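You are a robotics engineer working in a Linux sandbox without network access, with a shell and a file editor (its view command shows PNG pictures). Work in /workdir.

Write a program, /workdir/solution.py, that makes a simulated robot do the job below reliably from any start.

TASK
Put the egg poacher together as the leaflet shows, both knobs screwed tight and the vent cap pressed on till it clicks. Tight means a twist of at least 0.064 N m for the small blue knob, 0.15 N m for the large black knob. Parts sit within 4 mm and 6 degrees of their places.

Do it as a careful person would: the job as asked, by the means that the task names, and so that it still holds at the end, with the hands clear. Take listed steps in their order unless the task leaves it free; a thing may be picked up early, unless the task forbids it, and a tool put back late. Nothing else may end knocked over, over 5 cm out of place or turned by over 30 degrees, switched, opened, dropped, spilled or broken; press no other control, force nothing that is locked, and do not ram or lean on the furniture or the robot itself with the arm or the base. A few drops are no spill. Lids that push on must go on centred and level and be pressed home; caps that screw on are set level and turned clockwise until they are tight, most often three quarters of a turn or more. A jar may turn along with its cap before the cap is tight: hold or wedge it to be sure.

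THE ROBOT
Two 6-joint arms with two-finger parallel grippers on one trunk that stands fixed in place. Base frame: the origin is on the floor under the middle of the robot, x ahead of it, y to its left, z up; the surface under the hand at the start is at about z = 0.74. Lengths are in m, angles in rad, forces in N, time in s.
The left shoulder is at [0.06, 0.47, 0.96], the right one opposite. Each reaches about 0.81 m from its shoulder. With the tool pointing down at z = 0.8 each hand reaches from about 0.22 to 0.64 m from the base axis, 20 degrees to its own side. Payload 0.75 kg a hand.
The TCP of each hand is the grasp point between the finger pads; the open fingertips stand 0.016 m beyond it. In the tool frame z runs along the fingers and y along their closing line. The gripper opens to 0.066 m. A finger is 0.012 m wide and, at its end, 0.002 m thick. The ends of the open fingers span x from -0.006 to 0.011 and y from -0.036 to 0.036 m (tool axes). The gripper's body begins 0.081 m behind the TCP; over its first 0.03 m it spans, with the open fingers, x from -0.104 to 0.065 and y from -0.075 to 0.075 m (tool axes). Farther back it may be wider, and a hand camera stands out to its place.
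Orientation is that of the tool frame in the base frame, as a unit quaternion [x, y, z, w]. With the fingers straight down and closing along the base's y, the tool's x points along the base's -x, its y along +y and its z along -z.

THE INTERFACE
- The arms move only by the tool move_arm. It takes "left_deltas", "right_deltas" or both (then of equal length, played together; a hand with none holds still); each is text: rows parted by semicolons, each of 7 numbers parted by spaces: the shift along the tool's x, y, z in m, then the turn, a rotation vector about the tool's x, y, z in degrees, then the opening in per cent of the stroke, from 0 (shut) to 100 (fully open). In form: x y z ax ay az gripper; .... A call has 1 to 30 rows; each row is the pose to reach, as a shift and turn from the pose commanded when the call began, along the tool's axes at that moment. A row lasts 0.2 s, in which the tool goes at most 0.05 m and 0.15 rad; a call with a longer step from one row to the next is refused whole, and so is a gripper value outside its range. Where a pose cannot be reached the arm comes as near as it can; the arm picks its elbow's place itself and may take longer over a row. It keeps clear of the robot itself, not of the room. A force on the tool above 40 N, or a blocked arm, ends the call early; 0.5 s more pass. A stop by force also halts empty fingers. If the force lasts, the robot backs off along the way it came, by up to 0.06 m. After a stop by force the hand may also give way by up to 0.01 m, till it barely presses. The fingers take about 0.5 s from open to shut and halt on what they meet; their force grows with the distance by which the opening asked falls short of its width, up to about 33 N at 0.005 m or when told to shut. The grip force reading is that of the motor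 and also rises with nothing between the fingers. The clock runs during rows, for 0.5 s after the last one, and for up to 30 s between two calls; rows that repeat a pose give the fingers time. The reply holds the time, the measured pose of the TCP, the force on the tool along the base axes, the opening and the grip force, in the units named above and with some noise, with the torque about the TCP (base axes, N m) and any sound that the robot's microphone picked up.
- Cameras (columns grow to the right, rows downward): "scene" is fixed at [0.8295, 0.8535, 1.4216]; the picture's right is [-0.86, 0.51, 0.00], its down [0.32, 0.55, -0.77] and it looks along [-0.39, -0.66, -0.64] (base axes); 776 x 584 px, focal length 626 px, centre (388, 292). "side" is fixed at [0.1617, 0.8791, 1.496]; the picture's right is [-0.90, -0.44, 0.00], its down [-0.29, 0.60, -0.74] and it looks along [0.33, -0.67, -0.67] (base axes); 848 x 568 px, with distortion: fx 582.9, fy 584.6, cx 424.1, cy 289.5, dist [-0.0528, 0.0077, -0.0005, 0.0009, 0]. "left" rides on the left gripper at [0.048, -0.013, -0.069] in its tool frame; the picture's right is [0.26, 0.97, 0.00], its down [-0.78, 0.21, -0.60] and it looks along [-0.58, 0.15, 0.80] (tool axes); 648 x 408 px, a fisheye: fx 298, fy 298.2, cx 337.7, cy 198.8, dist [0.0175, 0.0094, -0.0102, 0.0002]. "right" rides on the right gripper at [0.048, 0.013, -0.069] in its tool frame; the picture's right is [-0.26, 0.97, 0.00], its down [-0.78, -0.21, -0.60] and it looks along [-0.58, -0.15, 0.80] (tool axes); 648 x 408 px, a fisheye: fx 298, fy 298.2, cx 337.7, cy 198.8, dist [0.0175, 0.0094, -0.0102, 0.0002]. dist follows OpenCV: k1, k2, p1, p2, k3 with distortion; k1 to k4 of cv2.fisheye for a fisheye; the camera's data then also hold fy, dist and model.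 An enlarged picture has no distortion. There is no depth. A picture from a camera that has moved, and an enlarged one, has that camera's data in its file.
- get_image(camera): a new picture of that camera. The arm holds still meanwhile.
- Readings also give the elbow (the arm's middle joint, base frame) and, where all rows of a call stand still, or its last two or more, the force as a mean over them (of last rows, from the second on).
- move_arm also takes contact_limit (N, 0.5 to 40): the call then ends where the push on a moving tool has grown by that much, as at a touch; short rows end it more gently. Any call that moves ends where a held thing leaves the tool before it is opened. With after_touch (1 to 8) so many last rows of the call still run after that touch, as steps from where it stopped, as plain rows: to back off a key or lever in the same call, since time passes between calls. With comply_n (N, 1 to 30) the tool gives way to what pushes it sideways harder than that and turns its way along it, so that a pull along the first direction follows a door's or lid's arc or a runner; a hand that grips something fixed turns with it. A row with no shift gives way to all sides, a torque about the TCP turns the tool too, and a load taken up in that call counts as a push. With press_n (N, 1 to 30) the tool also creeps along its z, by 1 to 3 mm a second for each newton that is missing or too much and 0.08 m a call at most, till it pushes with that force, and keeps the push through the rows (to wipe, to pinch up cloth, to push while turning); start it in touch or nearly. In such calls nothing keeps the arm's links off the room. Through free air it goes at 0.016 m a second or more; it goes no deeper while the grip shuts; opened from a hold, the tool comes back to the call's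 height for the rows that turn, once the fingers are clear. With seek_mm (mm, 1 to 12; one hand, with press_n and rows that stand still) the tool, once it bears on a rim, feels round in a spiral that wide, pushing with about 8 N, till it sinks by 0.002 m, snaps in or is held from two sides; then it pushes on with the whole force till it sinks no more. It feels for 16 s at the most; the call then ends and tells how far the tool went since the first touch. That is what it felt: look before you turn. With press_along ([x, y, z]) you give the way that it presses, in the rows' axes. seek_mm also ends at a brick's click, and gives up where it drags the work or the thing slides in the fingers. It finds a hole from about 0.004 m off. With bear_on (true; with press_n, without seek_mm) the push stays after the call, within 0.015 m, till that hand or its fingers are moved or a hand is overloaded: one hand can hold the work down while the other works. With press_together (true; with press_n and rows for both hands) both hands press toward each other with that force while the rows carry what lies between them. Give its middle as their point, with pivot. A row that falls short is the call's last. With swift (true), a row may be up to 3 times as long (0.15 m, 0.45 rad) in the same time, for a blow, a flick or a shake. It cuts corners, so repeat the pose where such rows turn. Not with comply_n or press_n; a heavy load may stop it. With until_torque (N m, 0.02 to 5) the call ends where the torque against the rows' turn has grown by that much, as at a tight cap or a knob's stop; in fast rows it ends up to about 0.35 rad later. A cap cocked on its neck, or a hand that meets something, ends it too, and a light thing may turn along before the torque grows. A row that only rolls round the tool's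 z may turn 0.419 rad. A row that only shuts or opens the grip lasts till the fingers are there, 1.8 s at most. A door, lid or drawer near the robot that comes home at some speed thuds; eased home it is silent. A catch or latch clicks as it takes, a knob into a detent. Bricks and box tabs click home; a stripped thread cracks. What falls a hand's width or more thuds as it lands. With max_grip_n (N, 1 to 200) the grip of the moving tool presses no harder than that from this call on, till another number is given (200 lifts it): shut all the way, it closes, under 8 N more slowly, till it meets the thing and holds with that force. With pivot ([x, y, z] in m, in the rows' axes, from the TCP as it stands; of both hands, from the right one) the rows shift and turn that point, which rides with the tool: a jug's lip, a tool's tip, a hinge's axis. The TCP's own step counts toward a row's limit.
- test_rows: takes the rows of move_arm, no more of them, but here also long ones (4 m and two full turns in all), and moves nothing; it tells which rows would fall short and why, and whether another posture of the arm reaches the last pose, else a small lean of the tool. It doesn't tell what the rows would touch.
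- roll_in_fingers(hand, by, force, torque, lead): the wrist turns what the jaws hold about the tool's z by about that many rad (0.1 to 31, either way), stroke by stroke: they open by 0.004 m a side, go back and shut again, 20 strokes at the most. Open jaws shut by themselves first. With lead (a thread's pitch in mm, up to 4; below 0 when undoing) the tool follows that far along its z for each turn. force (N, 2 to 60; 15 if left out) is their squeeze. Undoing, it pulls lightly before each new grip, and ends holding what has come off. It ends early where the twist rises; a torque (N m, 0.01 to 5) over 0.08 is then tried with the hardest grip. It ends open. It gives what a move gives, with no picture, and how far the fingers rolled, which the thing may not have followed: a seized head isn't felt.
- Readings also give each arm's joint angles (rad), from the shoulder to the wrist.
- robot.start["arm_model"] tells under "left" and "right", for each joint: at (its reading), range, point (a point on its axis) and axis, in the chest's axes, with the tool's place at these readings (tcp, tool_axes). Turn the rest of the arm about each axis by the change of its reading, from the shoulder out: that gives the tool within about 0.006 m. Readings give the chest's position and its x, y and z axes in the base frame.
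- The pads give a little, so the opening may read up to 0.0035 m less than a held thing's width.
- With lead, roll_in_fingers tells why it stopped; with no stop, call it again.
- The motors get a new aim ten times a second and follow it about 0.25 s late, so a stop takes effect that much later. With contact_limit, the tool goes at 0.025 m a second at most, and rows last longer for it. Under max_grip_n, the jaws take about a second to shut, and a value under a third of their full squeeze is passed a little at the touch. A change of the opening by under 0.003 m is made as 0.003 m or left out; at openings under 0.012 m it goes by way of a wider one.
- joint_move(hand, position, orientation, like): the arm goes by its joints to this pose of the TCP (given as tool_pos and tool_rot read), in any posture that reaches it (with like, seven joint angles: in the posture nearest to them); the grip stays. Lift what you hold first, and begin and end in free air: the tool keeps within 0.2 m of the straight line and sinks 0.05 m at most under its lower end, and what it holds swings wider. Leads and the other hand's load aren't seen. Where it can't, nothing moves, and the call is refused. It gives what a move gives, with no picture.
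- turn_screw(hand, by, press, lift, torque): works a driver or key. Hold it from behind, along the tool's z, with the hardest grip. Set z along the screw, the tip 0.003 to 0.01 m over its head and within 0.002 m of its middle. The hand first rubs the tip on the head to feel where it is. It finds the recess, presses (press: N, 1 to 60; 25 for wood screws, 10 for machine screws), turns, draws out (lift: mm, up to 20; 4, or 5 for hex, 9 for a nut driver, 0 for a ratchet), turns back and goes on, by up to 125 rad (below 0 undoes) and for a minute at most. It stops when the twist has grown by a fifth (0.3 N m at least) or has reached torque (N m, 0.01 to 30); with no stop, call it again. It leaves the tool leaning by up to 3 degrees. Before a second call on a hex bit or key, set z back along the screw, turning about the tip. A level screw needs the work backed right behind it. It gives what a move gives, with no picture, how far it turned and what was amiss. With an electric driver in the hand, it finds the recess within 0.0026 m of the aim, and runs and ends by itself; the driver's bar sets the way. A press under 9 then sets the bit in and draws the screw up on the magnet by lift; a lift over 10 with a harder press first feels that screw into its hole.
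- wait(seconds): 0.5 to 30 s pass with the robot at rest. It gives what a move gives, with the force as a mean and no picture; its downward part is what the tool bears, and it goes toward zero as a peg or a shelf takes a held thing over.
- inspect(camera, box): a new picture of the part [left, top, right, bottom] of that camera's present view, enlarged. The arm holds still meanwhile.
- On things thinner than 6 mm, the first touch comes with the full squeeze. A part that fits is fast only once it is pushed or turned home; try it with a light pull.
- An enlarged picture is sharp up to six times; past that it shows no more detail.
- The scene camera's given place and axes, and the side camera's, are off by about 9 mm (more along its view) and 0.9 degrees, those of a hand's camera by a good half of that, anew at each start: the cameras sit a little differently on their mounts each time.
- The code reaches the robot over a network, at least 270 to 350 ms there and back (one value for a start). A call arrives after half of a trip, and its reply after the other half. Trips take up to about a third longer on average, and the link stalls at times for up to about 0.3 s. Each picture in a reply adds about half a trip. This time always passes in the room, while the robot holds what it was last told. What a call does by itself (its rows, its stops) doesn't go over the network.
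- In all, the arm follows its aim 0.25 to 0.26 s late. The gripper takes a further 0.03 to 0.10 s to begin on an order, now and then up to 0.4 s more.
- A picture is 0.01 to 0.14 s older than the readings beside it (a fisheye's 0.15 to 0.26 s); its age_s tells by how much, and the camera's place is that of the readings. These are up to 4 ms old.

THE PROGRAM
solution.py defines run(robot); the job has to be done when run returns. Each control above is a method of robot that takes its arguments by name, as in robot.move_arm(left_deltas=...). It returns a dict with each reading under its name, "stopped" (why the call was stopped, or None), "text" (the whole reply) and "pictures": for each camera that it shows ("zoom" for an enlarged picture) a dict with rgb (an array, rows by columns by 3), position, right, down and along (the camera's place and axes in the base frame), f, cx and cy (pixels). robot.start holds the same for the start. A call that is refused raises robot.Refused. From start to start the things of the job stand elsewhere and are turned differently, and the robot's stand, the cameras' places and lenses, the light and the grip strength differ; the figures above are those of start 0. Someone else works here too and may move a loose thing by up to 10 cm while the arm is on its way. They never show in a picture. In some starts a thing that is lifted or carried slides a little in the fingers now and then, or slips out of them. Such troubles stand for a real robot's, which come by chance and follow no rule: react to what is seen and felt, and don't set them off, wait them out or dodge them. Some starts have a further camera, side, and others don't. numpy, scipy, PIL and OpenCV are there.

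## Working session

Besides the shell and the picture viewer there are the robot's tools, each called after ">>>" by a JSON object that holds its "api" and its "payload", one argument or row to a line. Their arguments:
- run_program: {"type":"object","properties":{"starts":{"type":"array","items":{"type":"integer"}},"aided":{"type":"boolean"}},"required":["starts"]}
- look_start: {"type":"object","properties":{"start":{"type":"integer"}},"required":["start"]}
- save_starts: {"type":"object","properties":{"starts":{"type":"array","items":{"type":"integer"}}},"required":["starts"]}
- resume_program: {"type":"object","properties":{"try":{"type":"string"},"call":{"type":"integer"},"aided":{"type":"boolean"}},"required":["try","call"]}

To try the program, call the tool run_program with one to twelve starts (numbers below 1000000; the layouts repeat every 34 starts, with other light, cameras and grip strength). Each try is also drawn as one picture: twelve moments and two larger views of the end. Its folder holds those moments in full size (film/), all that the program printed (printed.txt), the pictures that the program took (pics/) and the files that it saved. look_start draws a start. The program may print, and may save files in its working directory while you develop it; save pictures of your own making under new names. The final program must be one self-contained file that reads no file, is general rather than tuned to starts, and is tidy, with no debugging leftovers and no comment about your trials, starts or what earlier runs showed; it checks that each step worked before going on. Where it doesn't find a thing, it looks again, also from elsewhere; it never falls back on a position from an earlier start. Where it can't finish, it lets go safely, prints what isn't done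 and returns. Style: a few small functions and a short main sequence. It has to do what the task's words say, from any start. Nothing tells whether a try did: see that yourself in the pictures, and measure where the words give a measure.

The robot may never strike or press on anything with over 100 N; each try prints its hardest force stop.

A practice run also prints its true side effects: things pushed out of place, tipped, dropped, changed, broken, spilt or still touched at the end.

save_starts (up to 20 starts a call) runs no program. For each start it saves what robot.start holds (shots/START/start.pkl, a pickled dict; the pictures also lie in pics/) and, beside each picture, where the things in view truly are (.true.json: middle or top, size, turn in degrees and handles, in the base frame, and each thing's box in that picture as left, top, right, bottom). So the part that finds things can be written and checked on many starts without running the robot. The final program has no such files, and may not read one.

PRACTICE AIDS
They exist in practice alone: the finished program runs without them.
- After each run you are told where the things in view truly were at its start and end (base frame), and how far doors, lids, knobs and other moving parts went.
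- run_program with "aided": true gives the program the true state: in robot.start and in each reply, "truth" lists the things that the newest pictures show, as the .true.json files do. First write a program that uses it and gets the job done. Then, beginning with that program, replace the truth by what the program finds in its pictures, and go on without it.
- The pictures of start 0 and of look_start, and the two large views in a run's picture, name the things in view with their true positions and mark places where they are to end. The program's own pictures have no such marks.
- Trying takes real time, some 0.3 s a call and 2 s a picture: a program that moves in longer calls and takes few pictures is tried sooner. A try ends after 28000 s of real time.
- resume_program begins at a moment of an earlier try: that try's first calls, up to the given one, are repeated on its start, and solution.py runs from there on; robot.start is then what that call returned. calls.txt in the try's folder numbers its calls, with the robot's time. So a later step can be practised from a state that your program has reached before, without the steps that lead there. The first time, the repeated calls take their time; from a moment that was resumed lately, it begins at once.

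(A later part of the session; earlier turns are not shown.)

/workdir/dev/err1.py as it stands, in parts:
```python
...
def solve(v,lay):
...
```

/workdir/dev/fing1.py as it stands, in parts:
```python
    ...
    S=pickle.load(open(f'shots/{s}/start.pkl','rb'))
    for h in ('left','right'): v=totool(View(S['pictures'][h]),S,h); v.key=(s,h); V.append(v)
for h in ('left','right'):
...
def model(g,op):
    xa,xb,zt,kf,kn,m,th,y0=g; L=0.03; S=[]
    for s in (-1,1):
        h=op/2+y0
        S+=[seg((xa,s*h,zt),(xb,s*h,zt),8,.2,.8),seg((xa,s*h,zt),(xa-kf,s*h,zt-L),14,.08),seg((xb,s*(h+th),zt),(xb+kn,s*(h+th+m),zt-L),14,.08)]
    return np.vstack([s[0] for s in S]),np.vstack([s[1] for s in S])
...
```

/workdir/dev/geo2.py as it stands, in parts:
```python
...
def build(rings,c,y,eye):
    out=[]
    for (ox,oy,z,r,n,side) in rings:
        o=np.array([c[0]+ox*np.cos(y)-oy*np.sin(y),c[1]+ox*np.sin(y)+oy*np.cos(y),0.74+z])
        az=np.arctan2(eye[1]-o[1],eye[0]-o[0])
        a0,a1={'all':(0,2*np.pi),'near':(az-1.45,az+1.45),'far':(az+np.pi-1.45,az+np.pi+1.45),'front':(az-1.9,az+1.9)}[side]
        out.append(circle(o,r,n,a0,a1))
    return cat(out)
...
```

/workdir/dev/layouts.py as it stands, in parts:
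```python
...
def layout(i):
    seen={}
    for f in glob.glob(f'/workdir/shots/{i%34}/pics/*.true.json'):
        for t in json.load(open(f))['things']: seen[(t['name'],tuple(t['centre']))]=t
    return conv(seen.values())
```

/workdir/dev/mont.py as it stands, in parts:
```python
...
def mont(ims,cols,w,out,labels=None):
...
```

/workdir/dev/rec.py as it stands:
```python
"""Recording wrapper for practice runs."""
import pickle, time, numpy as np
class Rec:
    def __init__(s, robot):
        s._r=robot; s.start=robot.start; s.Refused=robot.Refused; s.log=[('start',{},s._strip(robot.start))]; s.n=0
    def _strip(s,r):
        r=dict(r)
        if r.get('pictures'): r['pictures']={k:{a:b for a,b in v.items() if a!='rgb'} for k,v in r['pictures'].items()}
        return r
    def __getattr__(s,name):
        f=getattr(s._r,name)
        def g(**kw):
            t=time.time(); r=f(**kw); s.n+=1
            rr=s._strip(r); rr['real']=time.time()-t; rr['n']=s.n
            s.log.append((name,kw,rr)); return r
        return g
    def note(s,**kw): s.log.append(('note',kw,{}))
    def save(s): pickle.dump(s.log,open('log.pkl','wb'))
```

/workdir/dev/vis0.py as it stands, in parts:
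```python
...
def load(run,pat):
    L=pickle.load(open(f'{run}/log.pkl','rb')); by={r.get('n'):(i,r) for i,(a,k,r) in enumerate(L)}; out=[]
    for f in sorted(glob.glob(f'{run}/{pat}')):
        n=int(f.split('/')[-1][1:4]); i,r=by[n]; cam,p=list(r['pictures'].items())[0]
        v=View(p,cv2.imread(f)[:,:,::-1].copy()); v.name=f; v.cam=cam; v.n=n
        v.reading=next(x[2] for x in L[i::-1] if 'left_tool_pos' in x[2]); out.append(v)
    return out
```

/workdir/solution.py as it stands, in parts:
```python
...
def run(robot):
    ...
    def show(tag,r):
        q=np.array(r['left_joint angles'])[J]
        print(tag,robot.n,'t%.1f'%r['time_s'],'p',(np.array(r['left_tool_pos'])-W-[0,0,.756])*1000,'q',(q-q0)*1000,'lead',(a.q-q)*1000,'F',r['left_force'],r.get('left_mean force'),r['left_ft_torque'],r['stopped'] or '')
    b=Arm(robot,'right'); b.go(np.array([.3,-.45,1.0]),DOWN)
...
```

View /tmp/a.png

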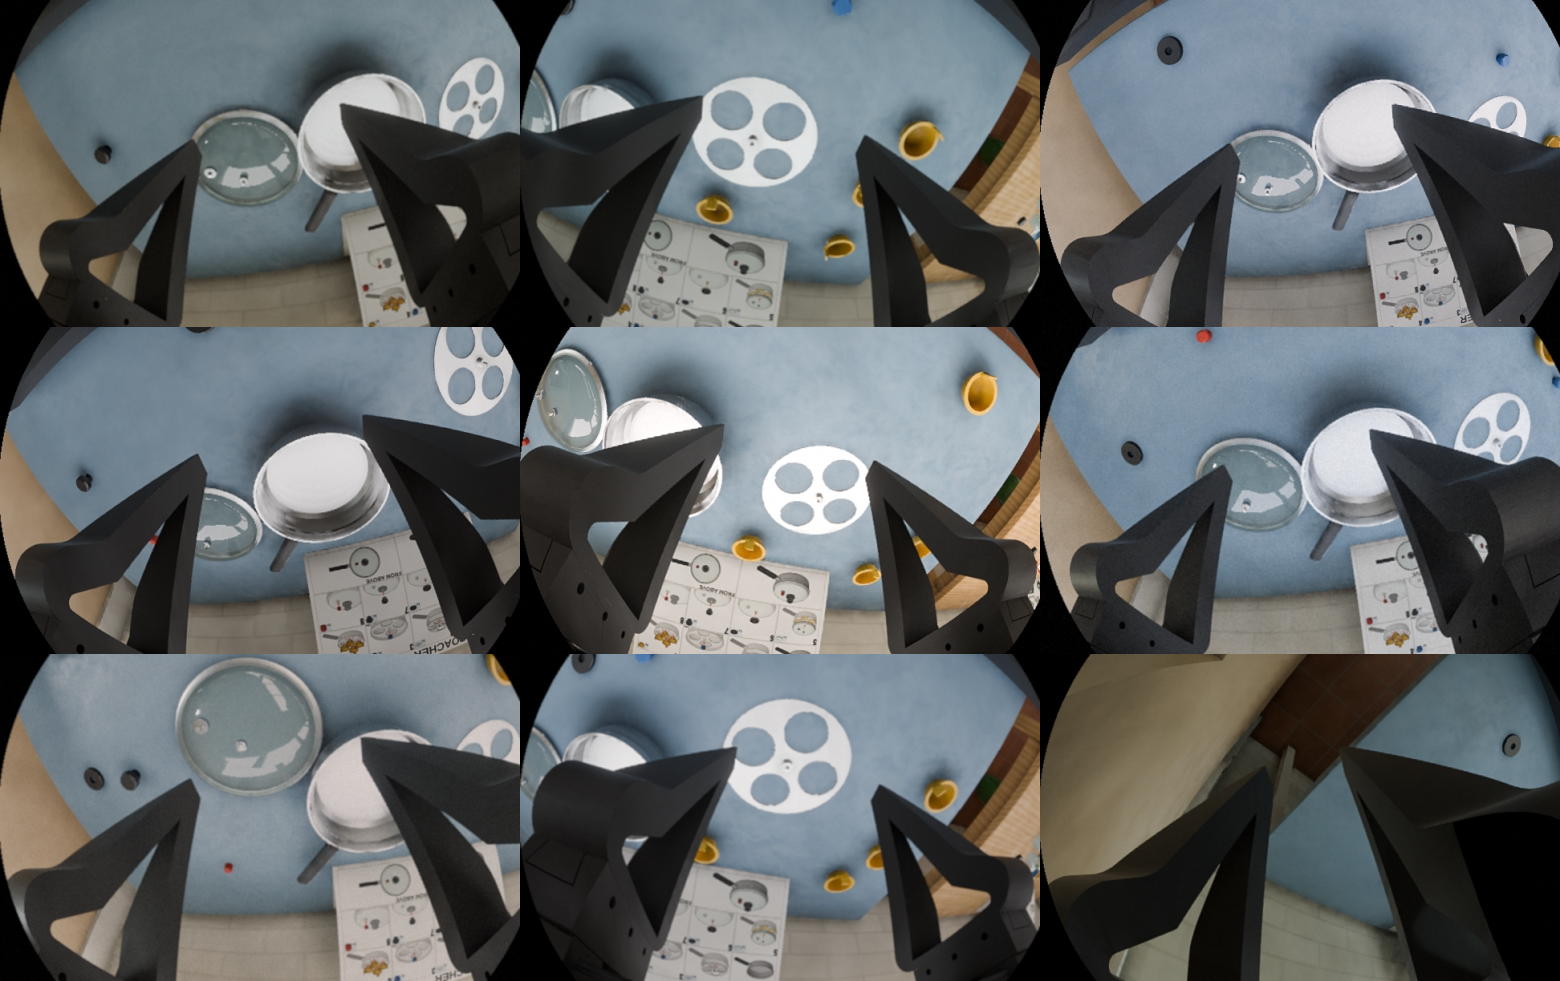

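```bash
cd /workdir; mkdir -p src; cat > src/a_head.py <<'E'
"""Assemble the egg poacher as its leaflet shows.

The pan is drawn to where both hands can work upright. Every part is found and
steered by the hand cameras, which calibrate the arms on the large round parts.
Lengths are in m, except in the part tables, which are in mm.
"""
from dataclasses import dataclass

import cv2
import numpy as np
from scipy.ndimage import gaussian_filter1d, maximum_filter1d
from scipy.spatial.transform import Rotation

MM, DEG = 0.001, np.pi / 180
TABLE = 0.74
AREA = np.array([[0.17, -0.85], [0.79, 0.85]])
UP = np.array([0.0, 0.0, 1.0])
DOWN = np.diag([-1.0, 1.0, -1.0])
STROKE = 0.066

METAL, DARK = (1.6, 0, -1.0), (-0.33, -0.33, -0.33)
YELLOW, RED, BLUE = (0.6, 0.2, -0.8), (0.9, -0.5, -0.4), (-1.3, 0, 1.3)


@dataclass(frozen=True)
class Part:
    """A round part: rings of (radius, height) and a colour contrast that marks it."""
    name: str
    rings: tuple
    colour: tuple
    holes: tuple = ()

    @property
    def radius(self):
        return max(r for r, _ in self.rings) * MM

    @property
    def waist(self):
        return np.mean([z for r, z in self.rings if r * MM == self.radius]) * MM


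CUP_HOLES = tuple((56 * np.cos(a), 56 * np.sin(a), 32, 0, 2.5) for a in np.arange(45, 360, 90) * DEG)
PAN = Part("pan", ((104, 62),), METAL)
CARRIER = Part("carrier", ((98, 1), (98, 2.5)), METAL, CUP_HOLES)
LID = Part("lid", ((104, 10.5),), METAL)
CUP = Part("cup", ((20, 0), (35, 26), (35, 29)), YELLOW)
COLLAR = Part("collar", ((25, 0), (25, 8)), DARK, ((0, 0, 7.45, 0, 8),))
BLUE_KNOB = Part("blue knob", ((8.5, 0), (11.6, 8), (11.6, 20)), BLUE)
BLACK_KNOB = Part("black knob", ((10.5, 0), (17.5, 15), (17.5, 28)), DARK)
CAP = Part("vent cap", ((9, 0), (9, 15), (7, 17)), RED)
LARGE = (PAN, CARRIER, LID)
SMALL = (CUP, COLLAR, BLUE_KNOB, BLACK_KNOB, CAP)


class Failure(Exception):
    """A step that could not be done."""


# ---------------------------------------------------------------- geometry

def rot(vector):
    return cv2.Rodrigues(np.asarray(vector, float))[0]


def rotvec(matrix):
    return Rotation.from_matrix(matrix).as_rotvec()


def frame(position, axes=np.eye(3)):
    pose = np.eye(4)
    pose[:3, :3], pose[:3, 3] = axes, position
    return pose


def upright(xy, z, yaw=0.0):
    return frame([xy[0], xy[1], z], rot(yaw * UP))


def inverse(pose):
    return frame(-pose[:3, :3].T @ pose[:3, 3], pose[:3, :3].T)


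def apply(pose, points):
    return points @ pose[:3, :3].T + pose[:3, 3]


def nudged(pose, twist):
    return frame(pose[:3, 3] + twist[:3], rot(twist[3:]) @ pose[:3, :3])


def twist_between(pose, goal):
    return np.r_[goal[:3, 3] - pose[:3, 3], rotvec(goal[:3, :3] @ pose[:3, :3].T)]


def shift_matrix(lever):
    """Maps a twist to the same motion about a point that lies `lever` away."""
    matrix = np.eye(6)
    matrix[:3, 3:] = np.cross(lever, np.eye(3))
    return matrix


def heading(angle):
    return np.stack([np.cos(angle), np.sin(angle), 0 * angle], -1)


def bearing(vector):
    return np.arctan2(vector[1], vector[0])


def wrap(angle, period=2 * np.pi):
    return (angle + period / 2) % period - period / 2


def norm(vector):
    return np.linalg.norm(vector, axis=-1)


E
cat > src/b_vision.py <<'E'
# ---------------------------------------------------------------- vision

class View:
    """A hand-camera picture with its colours scaled so that the table is white."""

    def __init__(self, picture, white):
        self.lens = picture
        self.rgb = cv2.GaussianBlur(picture["rgb"].astype(np.float32), (0, 0), 0.8) / white
        self.free = (cv2.blur(picture["rgb"], (5, 5)).max(2) > 8).astype(np.uint8)
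        self.free = cv2.erode(self.free, np.ones((7, 7)), borderValue=0)
        self.camera = np.eye(4)
        self.spread = np.zeros((6, 6))

    def pixels(self, points):
        lens, ray = self.lens, apply(inverse(self.camera), points)
        off_axis = np.hypot(ray[..., 0], ray[..., 1]) + 1e-12
        angle = np.minimum(np.arctan2(off_axis, ray[..., 2]), 1.5)
        scale = angle * np.polyval([*lens["dist"][::-1], 1], angle ** 2) / off_axis
        return ray[..., :2] * scale[..., None] * [lens["f"], lens["fy"]] + [lens["cx"] - 0.5, lens["cy"] - 0.5]

    def sample(self, pixels, image=None):
        image = self.rgb if image is None else image
        return cv2.remap(image, pixels.astype(np.float32), None, cv2.INTER_LINEAR)

    def hide(self, points, margin=5):
        """Ignore the part of the picture that the hull of these points covers."""
        hull = cv2.convexHull(self.pixels(points).round().astype(np.int32))
        cv2.fillConvexPoly(self.free, hull, 0)
        cv2.polylines(self.free, [hull], True, 0, 2 * margin)


def circle_edges(rings, eye, count, centre=(0, 0), hole=False):
    """Points and tangents of the silhouette of stacked rings; the part lies to their left."""
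    rings, centre = np.array(rings) * MM, np.r_[centre, 0] * MM
    out = heading(np.linspace(0, 2 * np.pi, count, endpoint=False))
    scale = eye[2] / (eye[2] - rings[:, 1])
    support = (rings[:, 0] + (out @ (centre - eye))[:, None]) * scale
    ring = rings[support.argmin(1) if hole else support.argmax(1)]
    return centre + out * ring[:, :1] + UP * ring[:, 1:], np.cross(UP, out) * (-1 if hole else 1)


def outline(part, view, pose):
    eye = apply(inverse(pose), view.camera[:3, 3])
    edges = [circle_edges(part.rings, eye, 120 if part in LARGE else 48)]
    edges += [circle_edges(((r, low), (r, high)), eye, 12 + int(r / 2), (x, y), True)
              for x, y, r, low, high in part.holes]
    return [np.vstack(column) for column in zip(*edges)]


def edge_profiles(view, edges, colour, pose, reach):
    """Contrast across each edge point at offsets up to `reach` px, and the offsets' Jacobian."""
    points, tangents = apply(pose, edges[0]), edges[1] @ pose[:3, :3].T
    at = view.pixels(points)
    along = view.pixels(points + 1e-5 * tangents) - at
    along /= norm(along)[:, None] + 1e-12
    normal = along[:, ::-1] * [-1, 1]
    slope = np.stack([((view.pixels(points + 1e-5 * axis) - at) * normal).sum(1) for axis in np.eye(3)], 1) / 1e-5
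    jacobian = np.hstack([slope, np.cross(points - pose[:3, 3], slope)])
    line = at[:, None] + np.arange(-reach - 1.5, reach + 1.6, 0.5)[:, None] * normal[:, None]
    rgb = np.mean([view.sample(line + side * along[:, None]) for side in (-1.5, 0, 1.5)], 0)
    step = rgb[:, :-6] - rgb[:, 6:]
    contrast = norm(step) / 2 if colour is None else step @ colour
    free = view.sample(line, view.free)[:, 3:-3] > 0
    return contrast * free, jacobian, free[:, 2 * reach]


def search_twist(contrast, jacobian, start, spread, rng):
    """The twist within the prior that puts the most edge points on a contrast."""
    reach = contrast.shape[1] // 2
    evidence = np.clip(contrast / 0.2, 0, 1)
    weight, rows = np.linalg.inv(spread), np.arange(len(jacobian))
    scatter = np.linalg.inv(weight + jacobian.T @ jacobian / len(rows) * (4 / reach) ** 2)
    best = np.zeros(6)
    for blur in reach * np.array([0.2, 0.14, 0.1, 0.07, 0.05, 0.03, 0.02]):
        table = gaussian_filter1d(maximum_filter1d(evidence, int(blur) + 1), blur / 2 + 0.5)
        table[:, [0, -1]] = 0
        trials = best + rng.standard_normal((600, 6)) @ np.linalg.cholesky(scatter).T
        column = np.clip(np.rint(2 * trials @ jacobian.T) + reach, 0, 2 * reach).astype(int)
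        score = table[rows, column].sum(1) - ((trials + start) @ weight * (trials + start)).sum(1) / 2
        elite = trials[np.argsort(score)[-20:]]
        best, scatter = elite[-8:].mean(0), np.cov(elite.T) + 0.15 * scatter
    return best


@dataclass
class Fit:
    """Where a part was seen, how surely, and the share of its outline that showed and matched."""
    pose: np.ndarray
    spread: np.ndarray
    shown: float
    match: float

    @property
    def xy(self):
        return self.pose[:2, 3]

    @property
    def yaw(self):
        return bearing(self.pose[:, 0])


def fit_edges(view, model, colour, guess, spread, reach):
    """Fit model(pose) -> edges to the picture, from a guess with this covariance."""
    pose, rng = guess, np.random.default_rng(0)
    while reach > 3:
        contrast, jacobian, _ = edge_profiles(view, model(pose), colour, pose, reach)
        pose = nudged(pose, search_twist(contrast, jacobian, twist_between(guess, pose), spread, rng))
        reach //= 3
    weight, offsets = np.linalg.inv(spread), np.arange(-3, 3.1, 0.5)
    for softness in (1.5, 1.0, 0.7, 0.6):
        contrast, jacobian, shown = edge_profiles(view, model(pose), colour, pose, 3)
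        peak = contrast[:, 1:-1].argmax(1) + 1
        before, top, after = (contrast[np.arange(len(peak)), peak + k] for k in (-1, 0, 1))
        miss = offsets[peak] + (after - before) / (4 * (2 * top - before - after) + 1e-9)
        found = (top > 0.05) & (top >= after) & (top >= before) & (before * after > 0)
        miss = np.where(found, miss, 0)
        trust = found * np.clip(top / 0.15, 0, 1) / (1 + (miss / softness) ** 2) ** 2
        normal = jacobian.T * trust @ jacobian + weight
        pull = jacobian.T @ (trust * miss) - weight @ twist_between(guess, pose)
        pose = nudged(pose, np.linalg.solve(normal, pull))
    return Fit(pose, np.linalg.inv(normal), shown.mean(), (trust * shown).sum() / (shown.sum() + 1e-9))


def fit_part(view, part, guess, slack, yaw_slack=0.1):
    """Fit a part that stands level within about `slack` of the guess."""
    shift = shift_matrix(guess[:3, 3] - view.camera[:3, 3])
    spread = shift @ view.spread @ shift.T + np.diag([slack, slack, MM, 0.004, 0.004, yaw_slack]) ** 2
    blur = 2.5 * np.sqrt(slack ** 2 + spread[2, 2] / 2) * view.lens["f"] / norm(guess[:3, 3] - view.camera[:3, 3])
    return fit_edges(view, lambda pose: outline(part, view, pose), part.colour, guess, spread, int(np.clip(blur, 4, 30)))


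def likeness(part, rgb):
    """How much each colour looks like the part (0 to 1)."""
    red, green, blue = np.moveaxis(rgb, -1, 0) + 0.03
    warmth, light = np.log(red / blue), (red + green + blue) / 3
    level = {
        YELLOW: lambda: np.minimum(np.log(green / blue), warmth - 0.3) / 0.5,
        RED: lambda: np.log(red / green) / 0.6,
        BLUE: lambda: (-warmth - 0.25) / 0.25,
        DARK: lambda: np.minimum((0.75 - light) / 0.2, (0.8 - abs(warmth)) / 0.3),
        METAL: lambda: np.minimum((red - 0.95) / 0.25, (0.8 - warmth) / 0.3),
    }[part.colour]()
    if part is LID:
        level = np.minimum(np.log(green / blue) / 0.06, np.minimum(1.35 - light, light - 0.4) / 0.2)
    return np.clip(level, 0, 1).astype(np.float32)


def candidates(view, part, box, count):
    """Places in the box where a disc of the part's colour stands out from its surroundings."""
    cell = min(part.radius / 4, 5 * MM)
    margin = 2 * part.radius if part in SMALL else 1.25 * part.radius
    axes = [np.arange(low - margin, high + margin, cell) for low, high in box.T]
    grid = np.stack([*np.meshgrid(*axes, indexing="ij"), np.full([len(a) for a in axes], TABLE + part.waist)], -1)
    pixels = view.pixels(grid)
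    free = view.sample(pixels, view.free).astype(np.float32)
    like = view.sample(pixels, likeness(part, view.rgb)) * free
    span = int(margin / cell)
    distance = np.hypot(*np.mgrid[-span:span + 1, -span:span + 1]) * cell
    means = []
    for zone in (distance < 0.9 * part.radius, (distance > (margin + part.radius) / 2 - cell) & (distance < margin)):
        kernel = zone.astype(np.float32) / zone.sum()
        means.append(cv2.filter2D(like, -1, kernel) / np.maximum(cv2.filter2D(free, -1, kernel), 0.6))
    score = (means[0] - means[1])[span:-span, span:-span]
    peaks = (score == cv2.dilate(score, np.ones((span, span)))) & (score > 0.25)
    return grid[span:-span, span:-span][peaks][np.argsort(-score[peaks])][:count, :2]


def best_yaw(view, edges, colour, pose, period, reach=1):
    """The turn of the pose that best puts these edges on contrasts, and the mean contrast there."""
    turns = np.arange(0, period, 2 * DEG)
    turned = [np.vstack([column @ rot(turn * UP).T for turn in turns]) for column in edges]
    contrast, _, shown = edge_profiles(view, turned, colour, pose, reach)
    evidence = np.clip(contrast.max(1) / 0.2, 0, 1).reshape(len(turns), -1)
    score = evidence.sum(1) / np.maximum(shown.reshape(len(turns), -1).sum(1), 0.7 * evidence.shape[1])
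    score = gaussian_filter1d(score, 1, mode="wrap")
    return pose @ frame(0, rot(turns[score.argmax()] * UP)), score.max()


def find(view, part, box=AREA, count=1):
    """Well-matching fits of the part lying on the table inside the box, best first."""
    fits = []
    for xy in candidates(view, part, box, count + 2):
        if part is CARRIER:
            disc = fit_part(view, Part("", part.rings, METAL), upright(xy, TABLE), 8 * MM)
            holes = [column[120:] for column in outline(part, view, disc.pose)]
            turned = best_yaw(view, holes, METAL, disc.pose, 90 * DEG, 3)[0]
            fit = fit_part(view, part, upright(disc.xy, TABLE, bearing(turned[:, 0])), 3 * MM)
        else:
            fit = fit_part(view, part, upright(xy, TABLE), 8 * MM if part in LARGE else 4 * MM)
        fits.append(fit)
    return sorted(fits, key=lambda fit: -fit.match)


def finger_corners(opening, side, length):
    """Corners of a finger's cross-section at this distance behind its tip, in the tool frame."""
    inner = opening / 2 + 0.4 * MM
    return np.array([[x, side * y, 16.5 * MM - length]
                     for x in (-2.7 * MM - 0.2 * length, 7.9 * MM + 0.213 * length)
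                     for y in (inner, inner + 0.39 * length)])


def finger_edges(opening):
    """The fingers' silhouette as the hand camera sees it."""
    points, tangents = [], []
    for side in (-1, 1):
        tip, root = finger_corners(opening, side, 0), finger_corners(opening, side, 0.03)
        for start, end, count in ((root[0], tip[0], 14), (tip[0], tip[2], 8), (tip[3], root[3], 14)):
            points.append(np.linspace(start, end, count + 4)[2:-2])
            tangents.append(np.tile(side * (end - start) / norm(end - start), (count, 1)))
    return np.vstack(points), np.vstack(tangents)


E
python3 - <<'E'
import pickle,numpy as np
np.set_printoptions(precision=1,suppress=True,linewidth=200)
import sys; sys.path.insert(0,'/workdir/dev')
from vis0 import *
D=pickle.load(open('/workdir/dev/err1.pkl','rb'))
for s in (0,8,13,24,2):
  for h in('left','right'):
    O=[o for o in D if o['s']==s and o['h']==h]
    if O:
        dt=np.array([o['d'][:3]+(rot(o['d'][3:])-np.eye(3))@(o['tcp']-o['t']) for o in O]); print(s,h,len(O),dt.mean(0)*1e3,dt.std(0)*1e3,np.degrees(np.mean([o['d'][3:] for o in O],0)))
E
grep -n "g \[" -r /tmp/bash_jobs*/*/stdout 2>/dev/null | tail -3
```

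```text
0 left 21 [ 0.1 -3.8  1. ] [2.1 2.9 0.8] [ 1.4 -2.  -2.1]
0 right 20 [ 2.4  0.6 -4.6] [7.4 7.9 7.1] [0.  0.4 2.8]
8 left 11 [ 1.3 -1.5  4.7] [5.4 2.8 2.8] [ 0.2 -3.  -0.7]
8 right 6 [-3.   3.1  2.5] [3.8 6.3 6.2] [3.4 0.5 0.8]
13 left 9 [ 0.1 -0.3  4.9] [2.5 2.7 0.5] [ 0.2 -0.7 -2. ]
13 right 6 [ 0.2 -2.1  2.5] [4.2 2.5 4.7] [1.8 0.1 1.4]
24 left 11 [ 5.7 -3.1 -3.2] [3.2 3.3 0.9] [-0.8 -2.7 -2.5]
24 right 7 [ 4.5  1.4 -0.6] [3.8 4.5 2.4] [ 0.8 -1.9 -1.4]
2 left 11 [-6.6 -2.3  4.9] [5.1 6.6 3.5] [-0.5  0.9  3.4]
2 right 6 [-0.5 -2.  -3.4] [3.5 3.7 4.2] [ 0.   0.8 -1.2]
```

```bash
cd /workdir; sed -i 's/tangents.append(np.tile(side \* (end - start)/tangents.append(np.tile(side * (start - end)/' src/b_vision.py
cat > /tmp/r.py <<'E'
import sys; sys.path.insert(0,'dev')
import pickle; from kin import *; from layouts import *
S=pickle.load(open('shots/0/start.pkl','rb')); K={h:Kin(S,h) for h in('left','right')}
SH={'left':np.array([.06,.47]),'right':np.array([.06,-.47])}
def lean(h,xy,z,m2=1.19):
    d=xy-SH[h]; a=np.arctan2(d[1],d[0]); u=np.array([np.cos(a),np.sin(a),0])
    for L in range(0,70,2):
        R=rot(np.cross(u,[0,0,1])*np.radians(L))@rot([0,0,a])@np.diag([-1.,1,-1]); p=np.r_[xy,z]-R[:,2]*.012
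        q=K[h].ik(p,R,[-a,.8,1.2,0,1.1,0]); p1,_,_=K[h].fk(q)
        if np.linalg.norm(p1-p)<1e-4 and q[1]<m2 and q[2]>.33: return L
    return 99
Z=dict(pan=.775,carrier=.748,cup=.775,lid=.79,collar=.745,blue=.75,black=.756,cap=.747)
for i in range(34):
    o=[]
    for n,c,y in layout(i):
        if n not in Z: continue
        h=min(SH,key=lambda h:np.linalg.norm(c-SH[h]))
        if n=='pan': h='right'; w=np.array([.315,.04])-c; c=c+.087*w/np.linalg.norm(w)
        if n=='carrier': h='left'
        L=lean(h,c,Z[n])
        if L: o.append('%s%s %.3f:%d'%(n,'R' if h=='right' and n=='cup' else '',np.linalg.norm(c-SH[h]),L))
    print(i,*o,sep='  ')
for z in(.745,.76,.79,.82,.85,.88,.92):
    print(z,[ (L,round(max([d for d in np.arange(.5,.8,.004) if lean('left',SH['left']+[d,0],z)<=L]),3)) for L in (0,10,20,30,40)])
E
python3 /tmp/r.py | sed 's/np.float64//g'
```

```text
0  pan 0.607:4  cup 0.657:18  cap 0.701:34
1  pan 0.626:8  cup 0.652:16  cup 0.646:14
2  pan 0.611:4  cup 0.714:36  cap 0.696:32
3  pan 0.606:2  cup 0.684:26  cap 0.634:12
4  cup 0.641:12  cup 0.679:24
5  cup 0.649:14  cup 0.708:34  cap 0.654:18
6  cup 0.646:14
7  cup 0.622:8  cup 0.737:46
8  pan 0.606:2  cup 0.633:10  cup 0.690:28
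9  cup 0.658:18  cup 0.728:42  black 0.605:4
10  cupR 0.685:26  lid 0.637:10  blue 0.635:12
11  cup 0.685:26  cup 0.720:38
12  cup 0.694:28  cap 0.617:6
13  pan 0.606:2  cup 0.699:30  collar 0.696:32  cap 0.634:12
14  cup 0.653:16  blue 0.621:8
15  pan 0.605:2  cup 0.636:12  cup 0.683:26  blue 0.659:20
16  cup 0.741:50  cap 0.687:28
17  pan 0.628:8  cup 0.689:28  cup 0.721:38  black 0.658:18
18  pan 0.605:2  cup 0.684:26
19  pan 0.632:10  cup 0.614:4
20  pan 0.606:2  cup 0.709:34  cup 0.635:10
21  carrier 0.636:12  cup 0.702:32  cupR 0.726:42  black 0.683:26
22  pan 0.599:2  cup 0.719:38  cup 0.637:12
23  carrier 0.648:16  cup 0.644:14  black 0.658:18
24  cup 0.611:4  cup 0.698:30
25  pan 0.606:2  cup 0.640:12  cup 0.645:14
26  cup 0.646:14  cup 0.741:50  cap 0.637:12
27  cup 0.733:44  black 0.703:34  cap 0.627:10
28  pan 0.605:2  cup 0.642:12
29  cup 0.623:8  cup 0.657:18  cup 0.707:34
30  cup 0.648:14  cup 0.736:46  black 0.604:4  cap 0.663:20
31  pan 0.611:4  cup 0.691:28  cup 0.736:46  black 0.606:4
32  pan 0.651:16  cup 0.637:12  cup 0.644:14  collar 0.607:4
33  cup 0.684:26
0.745 [(0, (0.592)), (10, (0.628)), (20, (0.664)), (30, (0.692)), (40, (0.716))]
0.76 [(0, (0.596)), (10, (0.632)), (20, (0.664)), (30, (0.696)), (40, (0.72))]
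0.79 [(0, (0.6)), (10, (0.636)), (20, (0.668)), (30, (0.7)), (40, (0.728))]
0.82 [(0, (0.6)), (10, (0.636)), (20, (0.672)), (30, (0.704)), (40, (0.732))]
0.85 [(0, (0.592)), (10, (0.632)), (20, (0.668)), (30, (0.704)), (40, (0.736))]
0.88 [(0, (0.588)), (10, (0.624)), (20, (0.664)), (30, (0.7)), (40, (0.732))]
0.92 [(0, (0.576)), (10, (0.616)), (20, (0.652)), (30, (0.692)), (40, (0.728))]
```

```bash
cd /workdir; cat > src/c_arm.py <<'E'
# ---------------------------------------------------------------- arms

JOINTS = [0, 1, 3, 4, 5, 6]
PLAY = np.array([5, 30, 7, 4, 7, 3]) * 1e-3
STIFFNESS = np.array([250, 250, 250, 100, 145, 25])
ERROR_SIZE = np.array([15, 25, 35, 50, 50, 40, 4, 4, 4, 8, 8, 8, 2, 2, 3]) * 1e-3


class Arm:
    """One arm with its hand camera.

    `error` holds what the readings don't tell: six joint offsets, the camera's
    offset on its mount and a shift of the base. Poses are true poses throughout.
    """

    def __init__(self, robot, name):
        self.robot, self.name, start = robot, name, robot.start
        model, picture = start["arm_model"][name], start["pictures"][name]
        self.zero, self.limits = np.array(model["at"])[JOINTS], np.array(model["range"])[JOINTS]
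        self.pivots = np.array(model["point"])[JOINTS] + start["chest position"]
        self.axes = np.array(model["axis"])[JOINTS]
        self.axes /= norm(self.axes)[:, None]
        self.shoulder = self.pivots[1]
        self.rest = frame(np.add(model["tcp"], start["chest position"]), rot(rotvec(np.transpose(model["tool_axes"]))))
        self.mount = inverse(self.rest) @ camera_pose(picture)
        self.q, self.command, self.sag = self.zero.copy(), self.zero.copy(), np.zeros(6)
        self.reading, self.asked = start, STROKE
        self.white = table_colour(picture["rgb"])
        self.error, self.sightings = np.zeros(15), []
        at_tool = np.c_[self.chain(self.q)[1][:3], np.zeros((3, 9))] / (6 * MM)
        self.prior = np.diag(ERROR_SIZE ** -2.0) + at_tool.T @ at_tool
        self.prior_mean, self.error_spread = np.zeros(15), np.linalg.inv(self.prior)

    def read(self, key):
        return np.array(self.reading[f"{self.name}_{key}"])

    # -- kinematics

    def chain(self, q):
        """The tool pose and its Jacobian at these joint angles."""
        motion, axes, pivots = np.eye(4), [], []
        for axis, pivot, angle in zip(self.axes, self.pivots, q - self.zero):
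            axes.append(motion[:3, :3] @ axis)
            pivots.append(apply(motion, pivot))
            turn = rot(axis * angle)
            motion = motion @ frame(pivot - turn @ pivot, turn)
        pose = motion @ self.rest
        return pose, np.hstack([np.cross(axes, pose[:3, 3] - pivots), axes]).T

    def true_chain(self, q):
        pose, jacobian = self.chain(q + self.error[:6])
        pose[:3, 3] += self.error[12:]
        return pose, jacobian

    @property
    def tool(self):
        return self.true_chain(self.q)[0]

    def solve(self, goal, q=None):
        """Joint angles for a tool pose, or None where it is out of reach."""
        if q is None:
            swing = -bearing(goal[:3, 3] - self.shoulder)
            q = np.array([swing, 0.7, 1.3, 0, 1.1, wrap(swing + bearing(-goal[:3, 0]))])
        for _ in range(20):
            pose, jacobian = self.true_chain(q)
            miss = twist_between(pose, goal)
            if abs(miss).max() < 1e-5:
                q[5] = wrap(q[5])
                inside = (q > self.limits[:, 0] + 0.03) & (q < self.limits[:, 1] - 0.03)
                return q if inside.all() and q[2] > 0.3 else None
            step = np.linalg.solve(jacobian.T @ jacobian + 1e-7 * np.eye(6), jacobian.T @ miss)
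            q = q + step * min(1, 0.4 / abs(step).max())
        return None

    def leaning(self, point, yaw, lean):
        """The tool pose at a point: camera looking toward `yaw`, fingers leaning away from the shoulder."""
        across = np.cross(heading(bearing(point - self.shoulder)), UP)
        return frame(point, rot(across * lean) @ rot(yaw * UP) @ DOWN)

    def reaching(self, point, yaw):
        """The most upright reachable pose at a point."""
        for lean in np.arange(0, 55, 3) * DEG:
            pose = self.leaning(point, yaw, lean)
            if self.solve(pose) is not None:
                return pose
        return None

    # -- motion

    def send(self, commands, opening=None, **options):
        """Play joint commands as rows and take in the reply."""
        self.asked = self.asked if opening is None else opening
        origin = inverse(self.chain(self.command)[0])
        poses = [origin @ self.chain(command)[0] for command in commands]
        rows = [np.r_[pose[:3, 3], rotvec(pose[:3, :3]) / DEG, 100 * self.asked / STROKE] for pose in poses]
        steps = np.array([twist_between(a, b) for a, b in zip([np.eye(4)] + poses, poses)])
        if norm(steps[:, :3]).max() > 0.048 or norm(steps[:, 3:]).max() > 0.145:
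            options["swift"] = True
        options[f"{self.name}_deltas"] = ";".join(" ".join(f"{value:.5f}" for value in row) for row in rows)
        self.command = commands[-1].copy()
        self.take_in(self.robot.move_arm(**options))

    def take_in(self, reply):
        self.reading = reply
        q = self.read("joint angles")[JOINTS]
        pose, jacobian = self.chain(q)
        gain = np.linalg.solve(jacobian[:3] @ jacobian[:3].T + 0.03 * np.eye(3), jacobian[:3]).T
        self.q = q + gain @ (self.read("tool_pos") - pose[:3, 3])
        if reply["stopped"] or "out of reach" in reply["text"]:
            self.command = self.q.copy()

    def follow(self, path, opening=None):
        """Run a joint path, leading each joint by its friction play, and learn the sag from the result."""
        for first in range(0, len(path), 30):
            lead, before, commands = self.command - self.q - self.sag, self.q, []
            for previous, q in zip([self.q] + path[first:], path[first:first + 30]):
                lead = np.where(abs(q - previous) > 3e-4, np.sign(q - previous) * PLAY / 2, lead)
                commands.append(q + self.sag + lead)
            self.send(commands, opening)
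            if self.reading["stopped"]:
                raise Failure(f"the {self.name} arm was stopped on its way")
            actual = self.command - self.q
            sliding = (abs(self.q - before) > 2e-3) & (abs(lead) >= PLAY / 2)
            self.sag = np.where(sliding, actual - lead, np.clip(self.sag, actual - PLAY / 2, actual + PLAY / 2))

    def move(self, *goals, opening=None, speed=1.0):
        """Go through these tool poses in straight lines."""
        path = [self.q]
        for goal in goals:
            start, end = path[-1], self.solve(goal)
            if end is None:
                raise Failure(f"a pose is out of the {self.name} arm's reach")
            origin = self.true_chain(start)[0]
            size = max(norm(goal[:3, 3] - origin[:3, 3]) / 0.045, abs(end - start).max() / 0.25)
            for t in np.linspace(0, 1, int(size / speed + 2.5) + 1)[1:]:
                share = t * t * (2.5 - 1.5 * t) if size > 2 else t * (2 - t)
                q = start + share * (end - start)
                on_line = frame(origin[:3, 3] + share * (goal[:3, 3] - origin[:3, 3]), self.true_chain(q)[0][:3, :3])
                exact = self.solve(on_line, q)
                path.append(q if exact is None else exact)
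        self.follow(path[1:], opening)

    def trim(self, goal):
        """A short, exact move that leaves elbow and forearm still where they are nearly right."""
        q = self.solve(goal, self.q.copy())
        if q is None:
            raise Failure(f"a pose is out of the {self.name} arm's reach")
        still = [j for j in (2, 3) if abs(q[j] - self.q[j]) < 0.016]
        q[still] = self.q[still]
        pose, jacobian = self.true_chain(q)
        q[[0, 1, 4, 5]] += np.linalg.solve(jacobian[[0, 1, 2, 5]][:, [0, 1, 4, 5]], twist_between(pose, goal)[[0, 1, 2, 5]])
        self.follow([self.q + share * (q - self.q) for share in (0.6, 0.9, 1, 1)])

    def settle(self, goal, tolerance=MM):
        for _ in range(4):
            miss = twist_between(self.tool, goal)
            if norm(miss[:3] * [1, 1, 0.5]) < tolerance and norm(miss[3:]) < 1.5 * DEG:
                break
            self.trim(goal)

    def grip(self, opening, **options):
        self.send([self.command], opening, **options)
        return float(self.read("opening"))

    # -- camera and calibration

    def camera(self, q):
        """The true camera pose and its Jacobian with respect to `error`."""
        tool, jacobian = self.true_chain(q)
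        pose = tool @ nudged(self.mount, self.error[6:12])
        by_joints = shift_matrix(pose[:3, 3] - tool[:3, 3]) @ jacobian
        return pose, np.hstack([by_joints, np.kron(np.eye(2), tool[:3, :3]), np.eye(6, 3)])

    def look(self):
        picture = self.robot.get_image(camera=self.name)["pictures"][self.name]
        return self.view_of(picture)

    def view_of(self, picture):
        pose, jacobian = self.chain(self.q)
        self.q = self.q + np.linalg.solve(jacobian, twist_between(pose, camera_pose(picture) @ inverse(self.mount)))
        view = View(picture, self.white)
        view.q, view.opening = self.q, float(self.read("opening"))
        self.place_view(view)
        for side in (-1, 1):
            corners = [finger_corners(view.opening, side, length) for length in np.arange(0, 0.09, 0.01)]
            view.hide(apply(self.tool, np.vstack(corners)), 3)
        return view

    def place_view(self, view):
        view.camera, jacobian = self.camera(view.q)
        view.spread = jacobian @ self.error_spread @ jacobian.T + np.diag([MM] * 3 + [0.004] * 3) ** 2

    def calibrate_mount(self, picture):
        """Find the camera's true place on the hand from the fingers' silhouette."""
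        view = View(picture, self.white)
        view.camera = self.mount
        shift = shift_matrix(-self.mount[:3, 3])
        fit = fit_edges(view, lambda _: finger_edges(float(self.read("opening"))), DARK, np.eye(4),
                        shift @ np.diag(ERROR_SIZE[6:12] ** 2) @ shift.T, 36)
        if fit.match > 0.5:
            back = np.linalg.inv(shift)
            self.prior_mean[6:12] = self.error[6:12] = twist_between(self.mount, inverse(fit.pose) @ self.mount)
            self.prior[6:12, 6:12] = np.linalg.inv(back @ (fit.spread + np.diag([0.3 * MM] * 3 + [0.004] * 3) ** 2) @ back.T)
            self.error_spread = np.linalg.inv(self.prior)
        return fit

    def calibrate(self, view, fit, landmark, height=TABLE):
        """Add the sighting of a level part at a known height, and estimate `error` anew."""
        spread = fit.spread[:5, :5] * 4 + np.diag([1.2 * MM, 1.2 * MM, 0.8 * MM, 0.004, 0.004]) ** 2
        self.sightings.append((view.q, inverse(view.camera) @ fit.pose, np.linalg.inv(spread), landmark, height))
        places = {}
        for _ in range(4):
            terms = []
            for q, seen, weight, mark, z in self.sightings:
                camera, jacobian = self.camera(q)
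                pose = camera @ seen
                miss = np.r_[pose[:3, 3] - [*places.setdefault(mark, pose[:2, 3]), z], np.cross(UP, pose[:3, 2])[:2]]
                terms.append((mark, miss, (shift_matrix(pose[:3, 3] - camera[:3, 3]) @ jacobian)[:5], weight))
            marks = list(places)
            normal = np.eye(15 + 2 * len(marks))
            normal[:15, :15] = self.prior
            pull = np.r_[self.prior @ (self.prior_mean - self.error), np.zeros(2 * len(marks))]
            for mark, miss, jacobian, weight in terms:
                full = np.c_[jacobian, -np.kron(np.equal(marks, mark), np.eye(5, 2))]
                weight = weight / (1 + miss @ weight @ miss / 15)
                normal += full.T @ weight @ full
                pull -= full.T @ weight @ miss
            step = np.linalg.solve(normal, pull)
            self.error = self.error + step[:15]
            places = {mark: places[mark] + shift for mark, shift in zip(marks, step[15:].reshape(-1, 2))}
        self.error_spread = np.linalg.inv(normal)[:15, :15]
        self.place_view(view)


def camera_pose(picture):
    return frame(picture["position"], rot(rotvec(np.transpose([picture[key] for key in ("right", "down", "along")]))))


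def table_colour(rgb):
    colours = cv2.blur(rgb, (5, 5))[::4, ::4].reshape(-1, 3).astype(np.float32) + 1
    warmth = np.log(colours[:, 0] / colours[:, 2])
    bluish = (warmth < np.percentile(warmth, 25)) & (colours[:, 1] > 60)
    near = abs(warmth - np.median(warmth[bluish]) - 0.02) < 0.07
    return np.median(colours[near & (colours[:, 1] > 60)], 0)


E
cat > dev/build.sh <<'E'
#!/bin/bash
# build.sh [tail files...] -> dev/core.py (library only) and solution.py (library + tails)
cd /workdir; cat src/[a-e]_*.py > dev/core.py
if [ $# -gt 0 ]; then cat dev/core.py "$@" > solution.py; fi
E
chmod +x dev/build.sh; dev/build.sh
cat > dev/tv.py <<'E'
"""Offline helpers."""
import sys,pickle,glob,time; sys.path.insert(0,'/workdir/dev')
from core import *; from layouts import layout,conv; from mont import mont
np.set_printoptions(precision=1,suppress=True,linewidth=200)
P=dict(pan=PAN,carrier=CARRIER,lid=LID,cup=CUP,collar=COLLAR,blue=BLUE_KNOB,black=BLACK_KNOB,cap=CAP)
class Fake:
    def __init__(s,i): s.start=pickle.load(open(f'/workdir/shots/{i}/start.pkl','rb'))
def canvas(v,s=1,mask=True):
    im=v.lens['rgb'][:,:,::-1].copy()
    if mask:
        e=cv2.morphologyEx(v.free,cv2.MORPH_GRADIENT,np.ones((2,2)))>0; im[e]=(160,0,160)
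    return cv2.resize(im,None,fx=s,fy=s,interpolation=cv2.INTER_CUBIC)
def dots(im,v,X,col=(0,0,255),s=1):
    for u in v.pixels(X):
        x,y=int(round((u[0]+.5)*s-.5)),int(round((u[1]+.5)*s-.5))
        if 0<=x<im.shape[1] and 0<=y<im.shape[0]: im[y:y+2,x:x+2]=col
def show(im,v,part,pose,col=(0,0,255),s=1,txt=None):
    dots(im,v,apply(pose,outline(part,v,pose)[0]),col,s)
    if txt: u=(v.pixels(pose[:3,3])*s).astype(int); cv2.putText(im,txt,(int(u[0]),int(u[1])),0,.45,col,1)
def replay(run,start):
    """yield (arm, picture) for the hand pictures of an old-format run"""
    L=pickle.load(open(f'{run}/log.pkl','rb')); r=Fake(start); A={h:Arm(r,h) for h in('left','right')}; last=None
    for h,a in A.items(): a.calibrate_mount(r.start['pictures'][h])
    for name,k,rep in L[1:]:
        if 'left_tool_pos' in rep: last=rep
        if name=='get_image' and k['camera'] in A:
            f=glob.glob(f"{run}/i{rep['n']:03d}.png")
            if f:
                a=A[k['camera']]; a.take_in(last); p=dict(rep['pictures'][k['camera']]); p['rgb']=cv2.imread(f[0])[:,:,::-1].copy(); yield a,p,rep['n']
E
cat > /tmp/t1.py <<'E'
import sys; sys.path.insert(0,'/workdir/dev')
from tv import *
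ims=[];M=[];T=time.time();res={n:[] for n in('pan','carrier','lid')}
for s in range(34):
    r=Fake(s); lay=layout(s)
    for h in('left','right'):
        a=Arm(r,h); p=r.start['pictures'][h]; f=a.calibrate_mount(p); M.append(np.r_[f.match,a.error[6:12]*1000])
        v=a.view_of(p); im=canvas(v); dots(im,v,apply(a.tool,finger_edges(.066)[0]),(0,255,0))
        for n in res:
            c=[x[1] for x in lay if x[0]==n][0]
            for k,f in enumerate(find(v,P[n])):
                res[n].append((s,h=='left',f.shown,f.match,norm(f.xy-c)*1000,k))
                if f.match>.4: show(im,v,P[n],f.pose,txt='%s %.2f'%(n,f.match))
        ims.append(im)
print(time.time()-T); M=np.array(M); print(np.percentile(M*[100,1,1,1,1,1,1],[0,10,50,90,100],axis=0))
for n,R in res.items():
    R=np.array(R); good=R[:,4]<50
    print(n,'true (shown,match)',sorted([(int(x[3]*100),int(x[2]*100)) for x in R[good]]),'\n false',sorted([(int(x[3]*100),int(x[2]*100)) for x in R[~good]])[-10:])
mont(ims[:12],3,648,'/tmp/a.png')
E
python3 /tmp/t1.py
```

```text
20.78038763999939
[[ 40.6  -9.2  -6.4 -16.4 -12.9  -6.7 -10.9]
 [ 62.1  -6.5  -4.1  -5.6  -5.4  -3.9  -7.4]
 [ 68.   -0.1  -0.2   0.    0.    0.   -0.7]
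 [ 74.7   3.9   4.5   6.5   6.3   4.2   4. ]
 [ 78.    9.5   5.9  10.7  10.4   6.2  12.8]]
pan true (shown,match) [(3, 54), (7, 60), (8, 60), (10, 72), (21, 38), (33, 58), (43, 52), (55, 42), (61, 53), (72, 65), (73, 70), (74, 50), (77, 55), (80, 42), (81, 63), (81, 74), (81, 76), (82, 60), (83, 68), (84, 42), (84, 74), (85, 39), (86, 78), (87, 53), (87, 70), (87, 72), (88, 72), (88, 72), (88, 79), (89, 57), (89, 67), (89, 70), (90, 66), (90, 70), (92, 70), (93, 70), (93, 73), (94, 54), (95, 50), (95, 51)] 
 false [(16, 75), (17, 88), (20, 100), (21, 49), (22, 25), (22, 62), (26, 100), (28, 100), (30, 87), (43, 65)]
carrier true (shown,match) [(22, 100), (61, 68), (63, 70), (69, 58), (73, 72), (73, 93), (73, 100), (74, 96), (74, 100), (74, 100), (75, 94), (75, 100), (76, 60), (76, 92), (77, 93), (77, 100), (77, 100), (78, 92), (79, 88), (81, 84), (81, 93), (81, 100), (82, 99), (82, 100), (82, 100), (83, 97), (87, 53)] 
 false [(22, 68), (23, 74), (25, 39), (25, 62), (25, 86), (26, 63), (27, 34), (30, 78), (30, 94), (31, 99)]
lid true (shown,match) [(3, 52), (13, 94), (15, 70), (19, 41), (19, 55), (25, 60), (33, 40), (34, 51), (38, 100), (39, 82), (44, 64), (46, 30), (51, 60), (51, 84), (52, 87), (53, 100), (55, 80), (56, 49), (56, 60), (58, 100), (59, 54), (59, 81), (60, 100), (61, 76), (61, 91), (61, 97), (62, 80), (63, 54), (63, 72), (63, 74), (63, 100), (64, 56), (65, 89), (66, 55), (66, 86), (66, 90), (67, 50), (67, 85), (67, 100), (68, 35), (68, 63), (68, 80), (70, 55), (70, 68), (70, 87), (70, 90), (70, 100), (71, 56), (71, 74), (72, 81), (72, 88), (73, 69), (73, 75), (74, 85), (76, 81), (79, 75)] 
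 false [(25, 72), (26, 46), (26, 47), (27, 44), (37, 55), (50, 55), (50, 65), (55, 61), (61, 40), (62, 73)]
```

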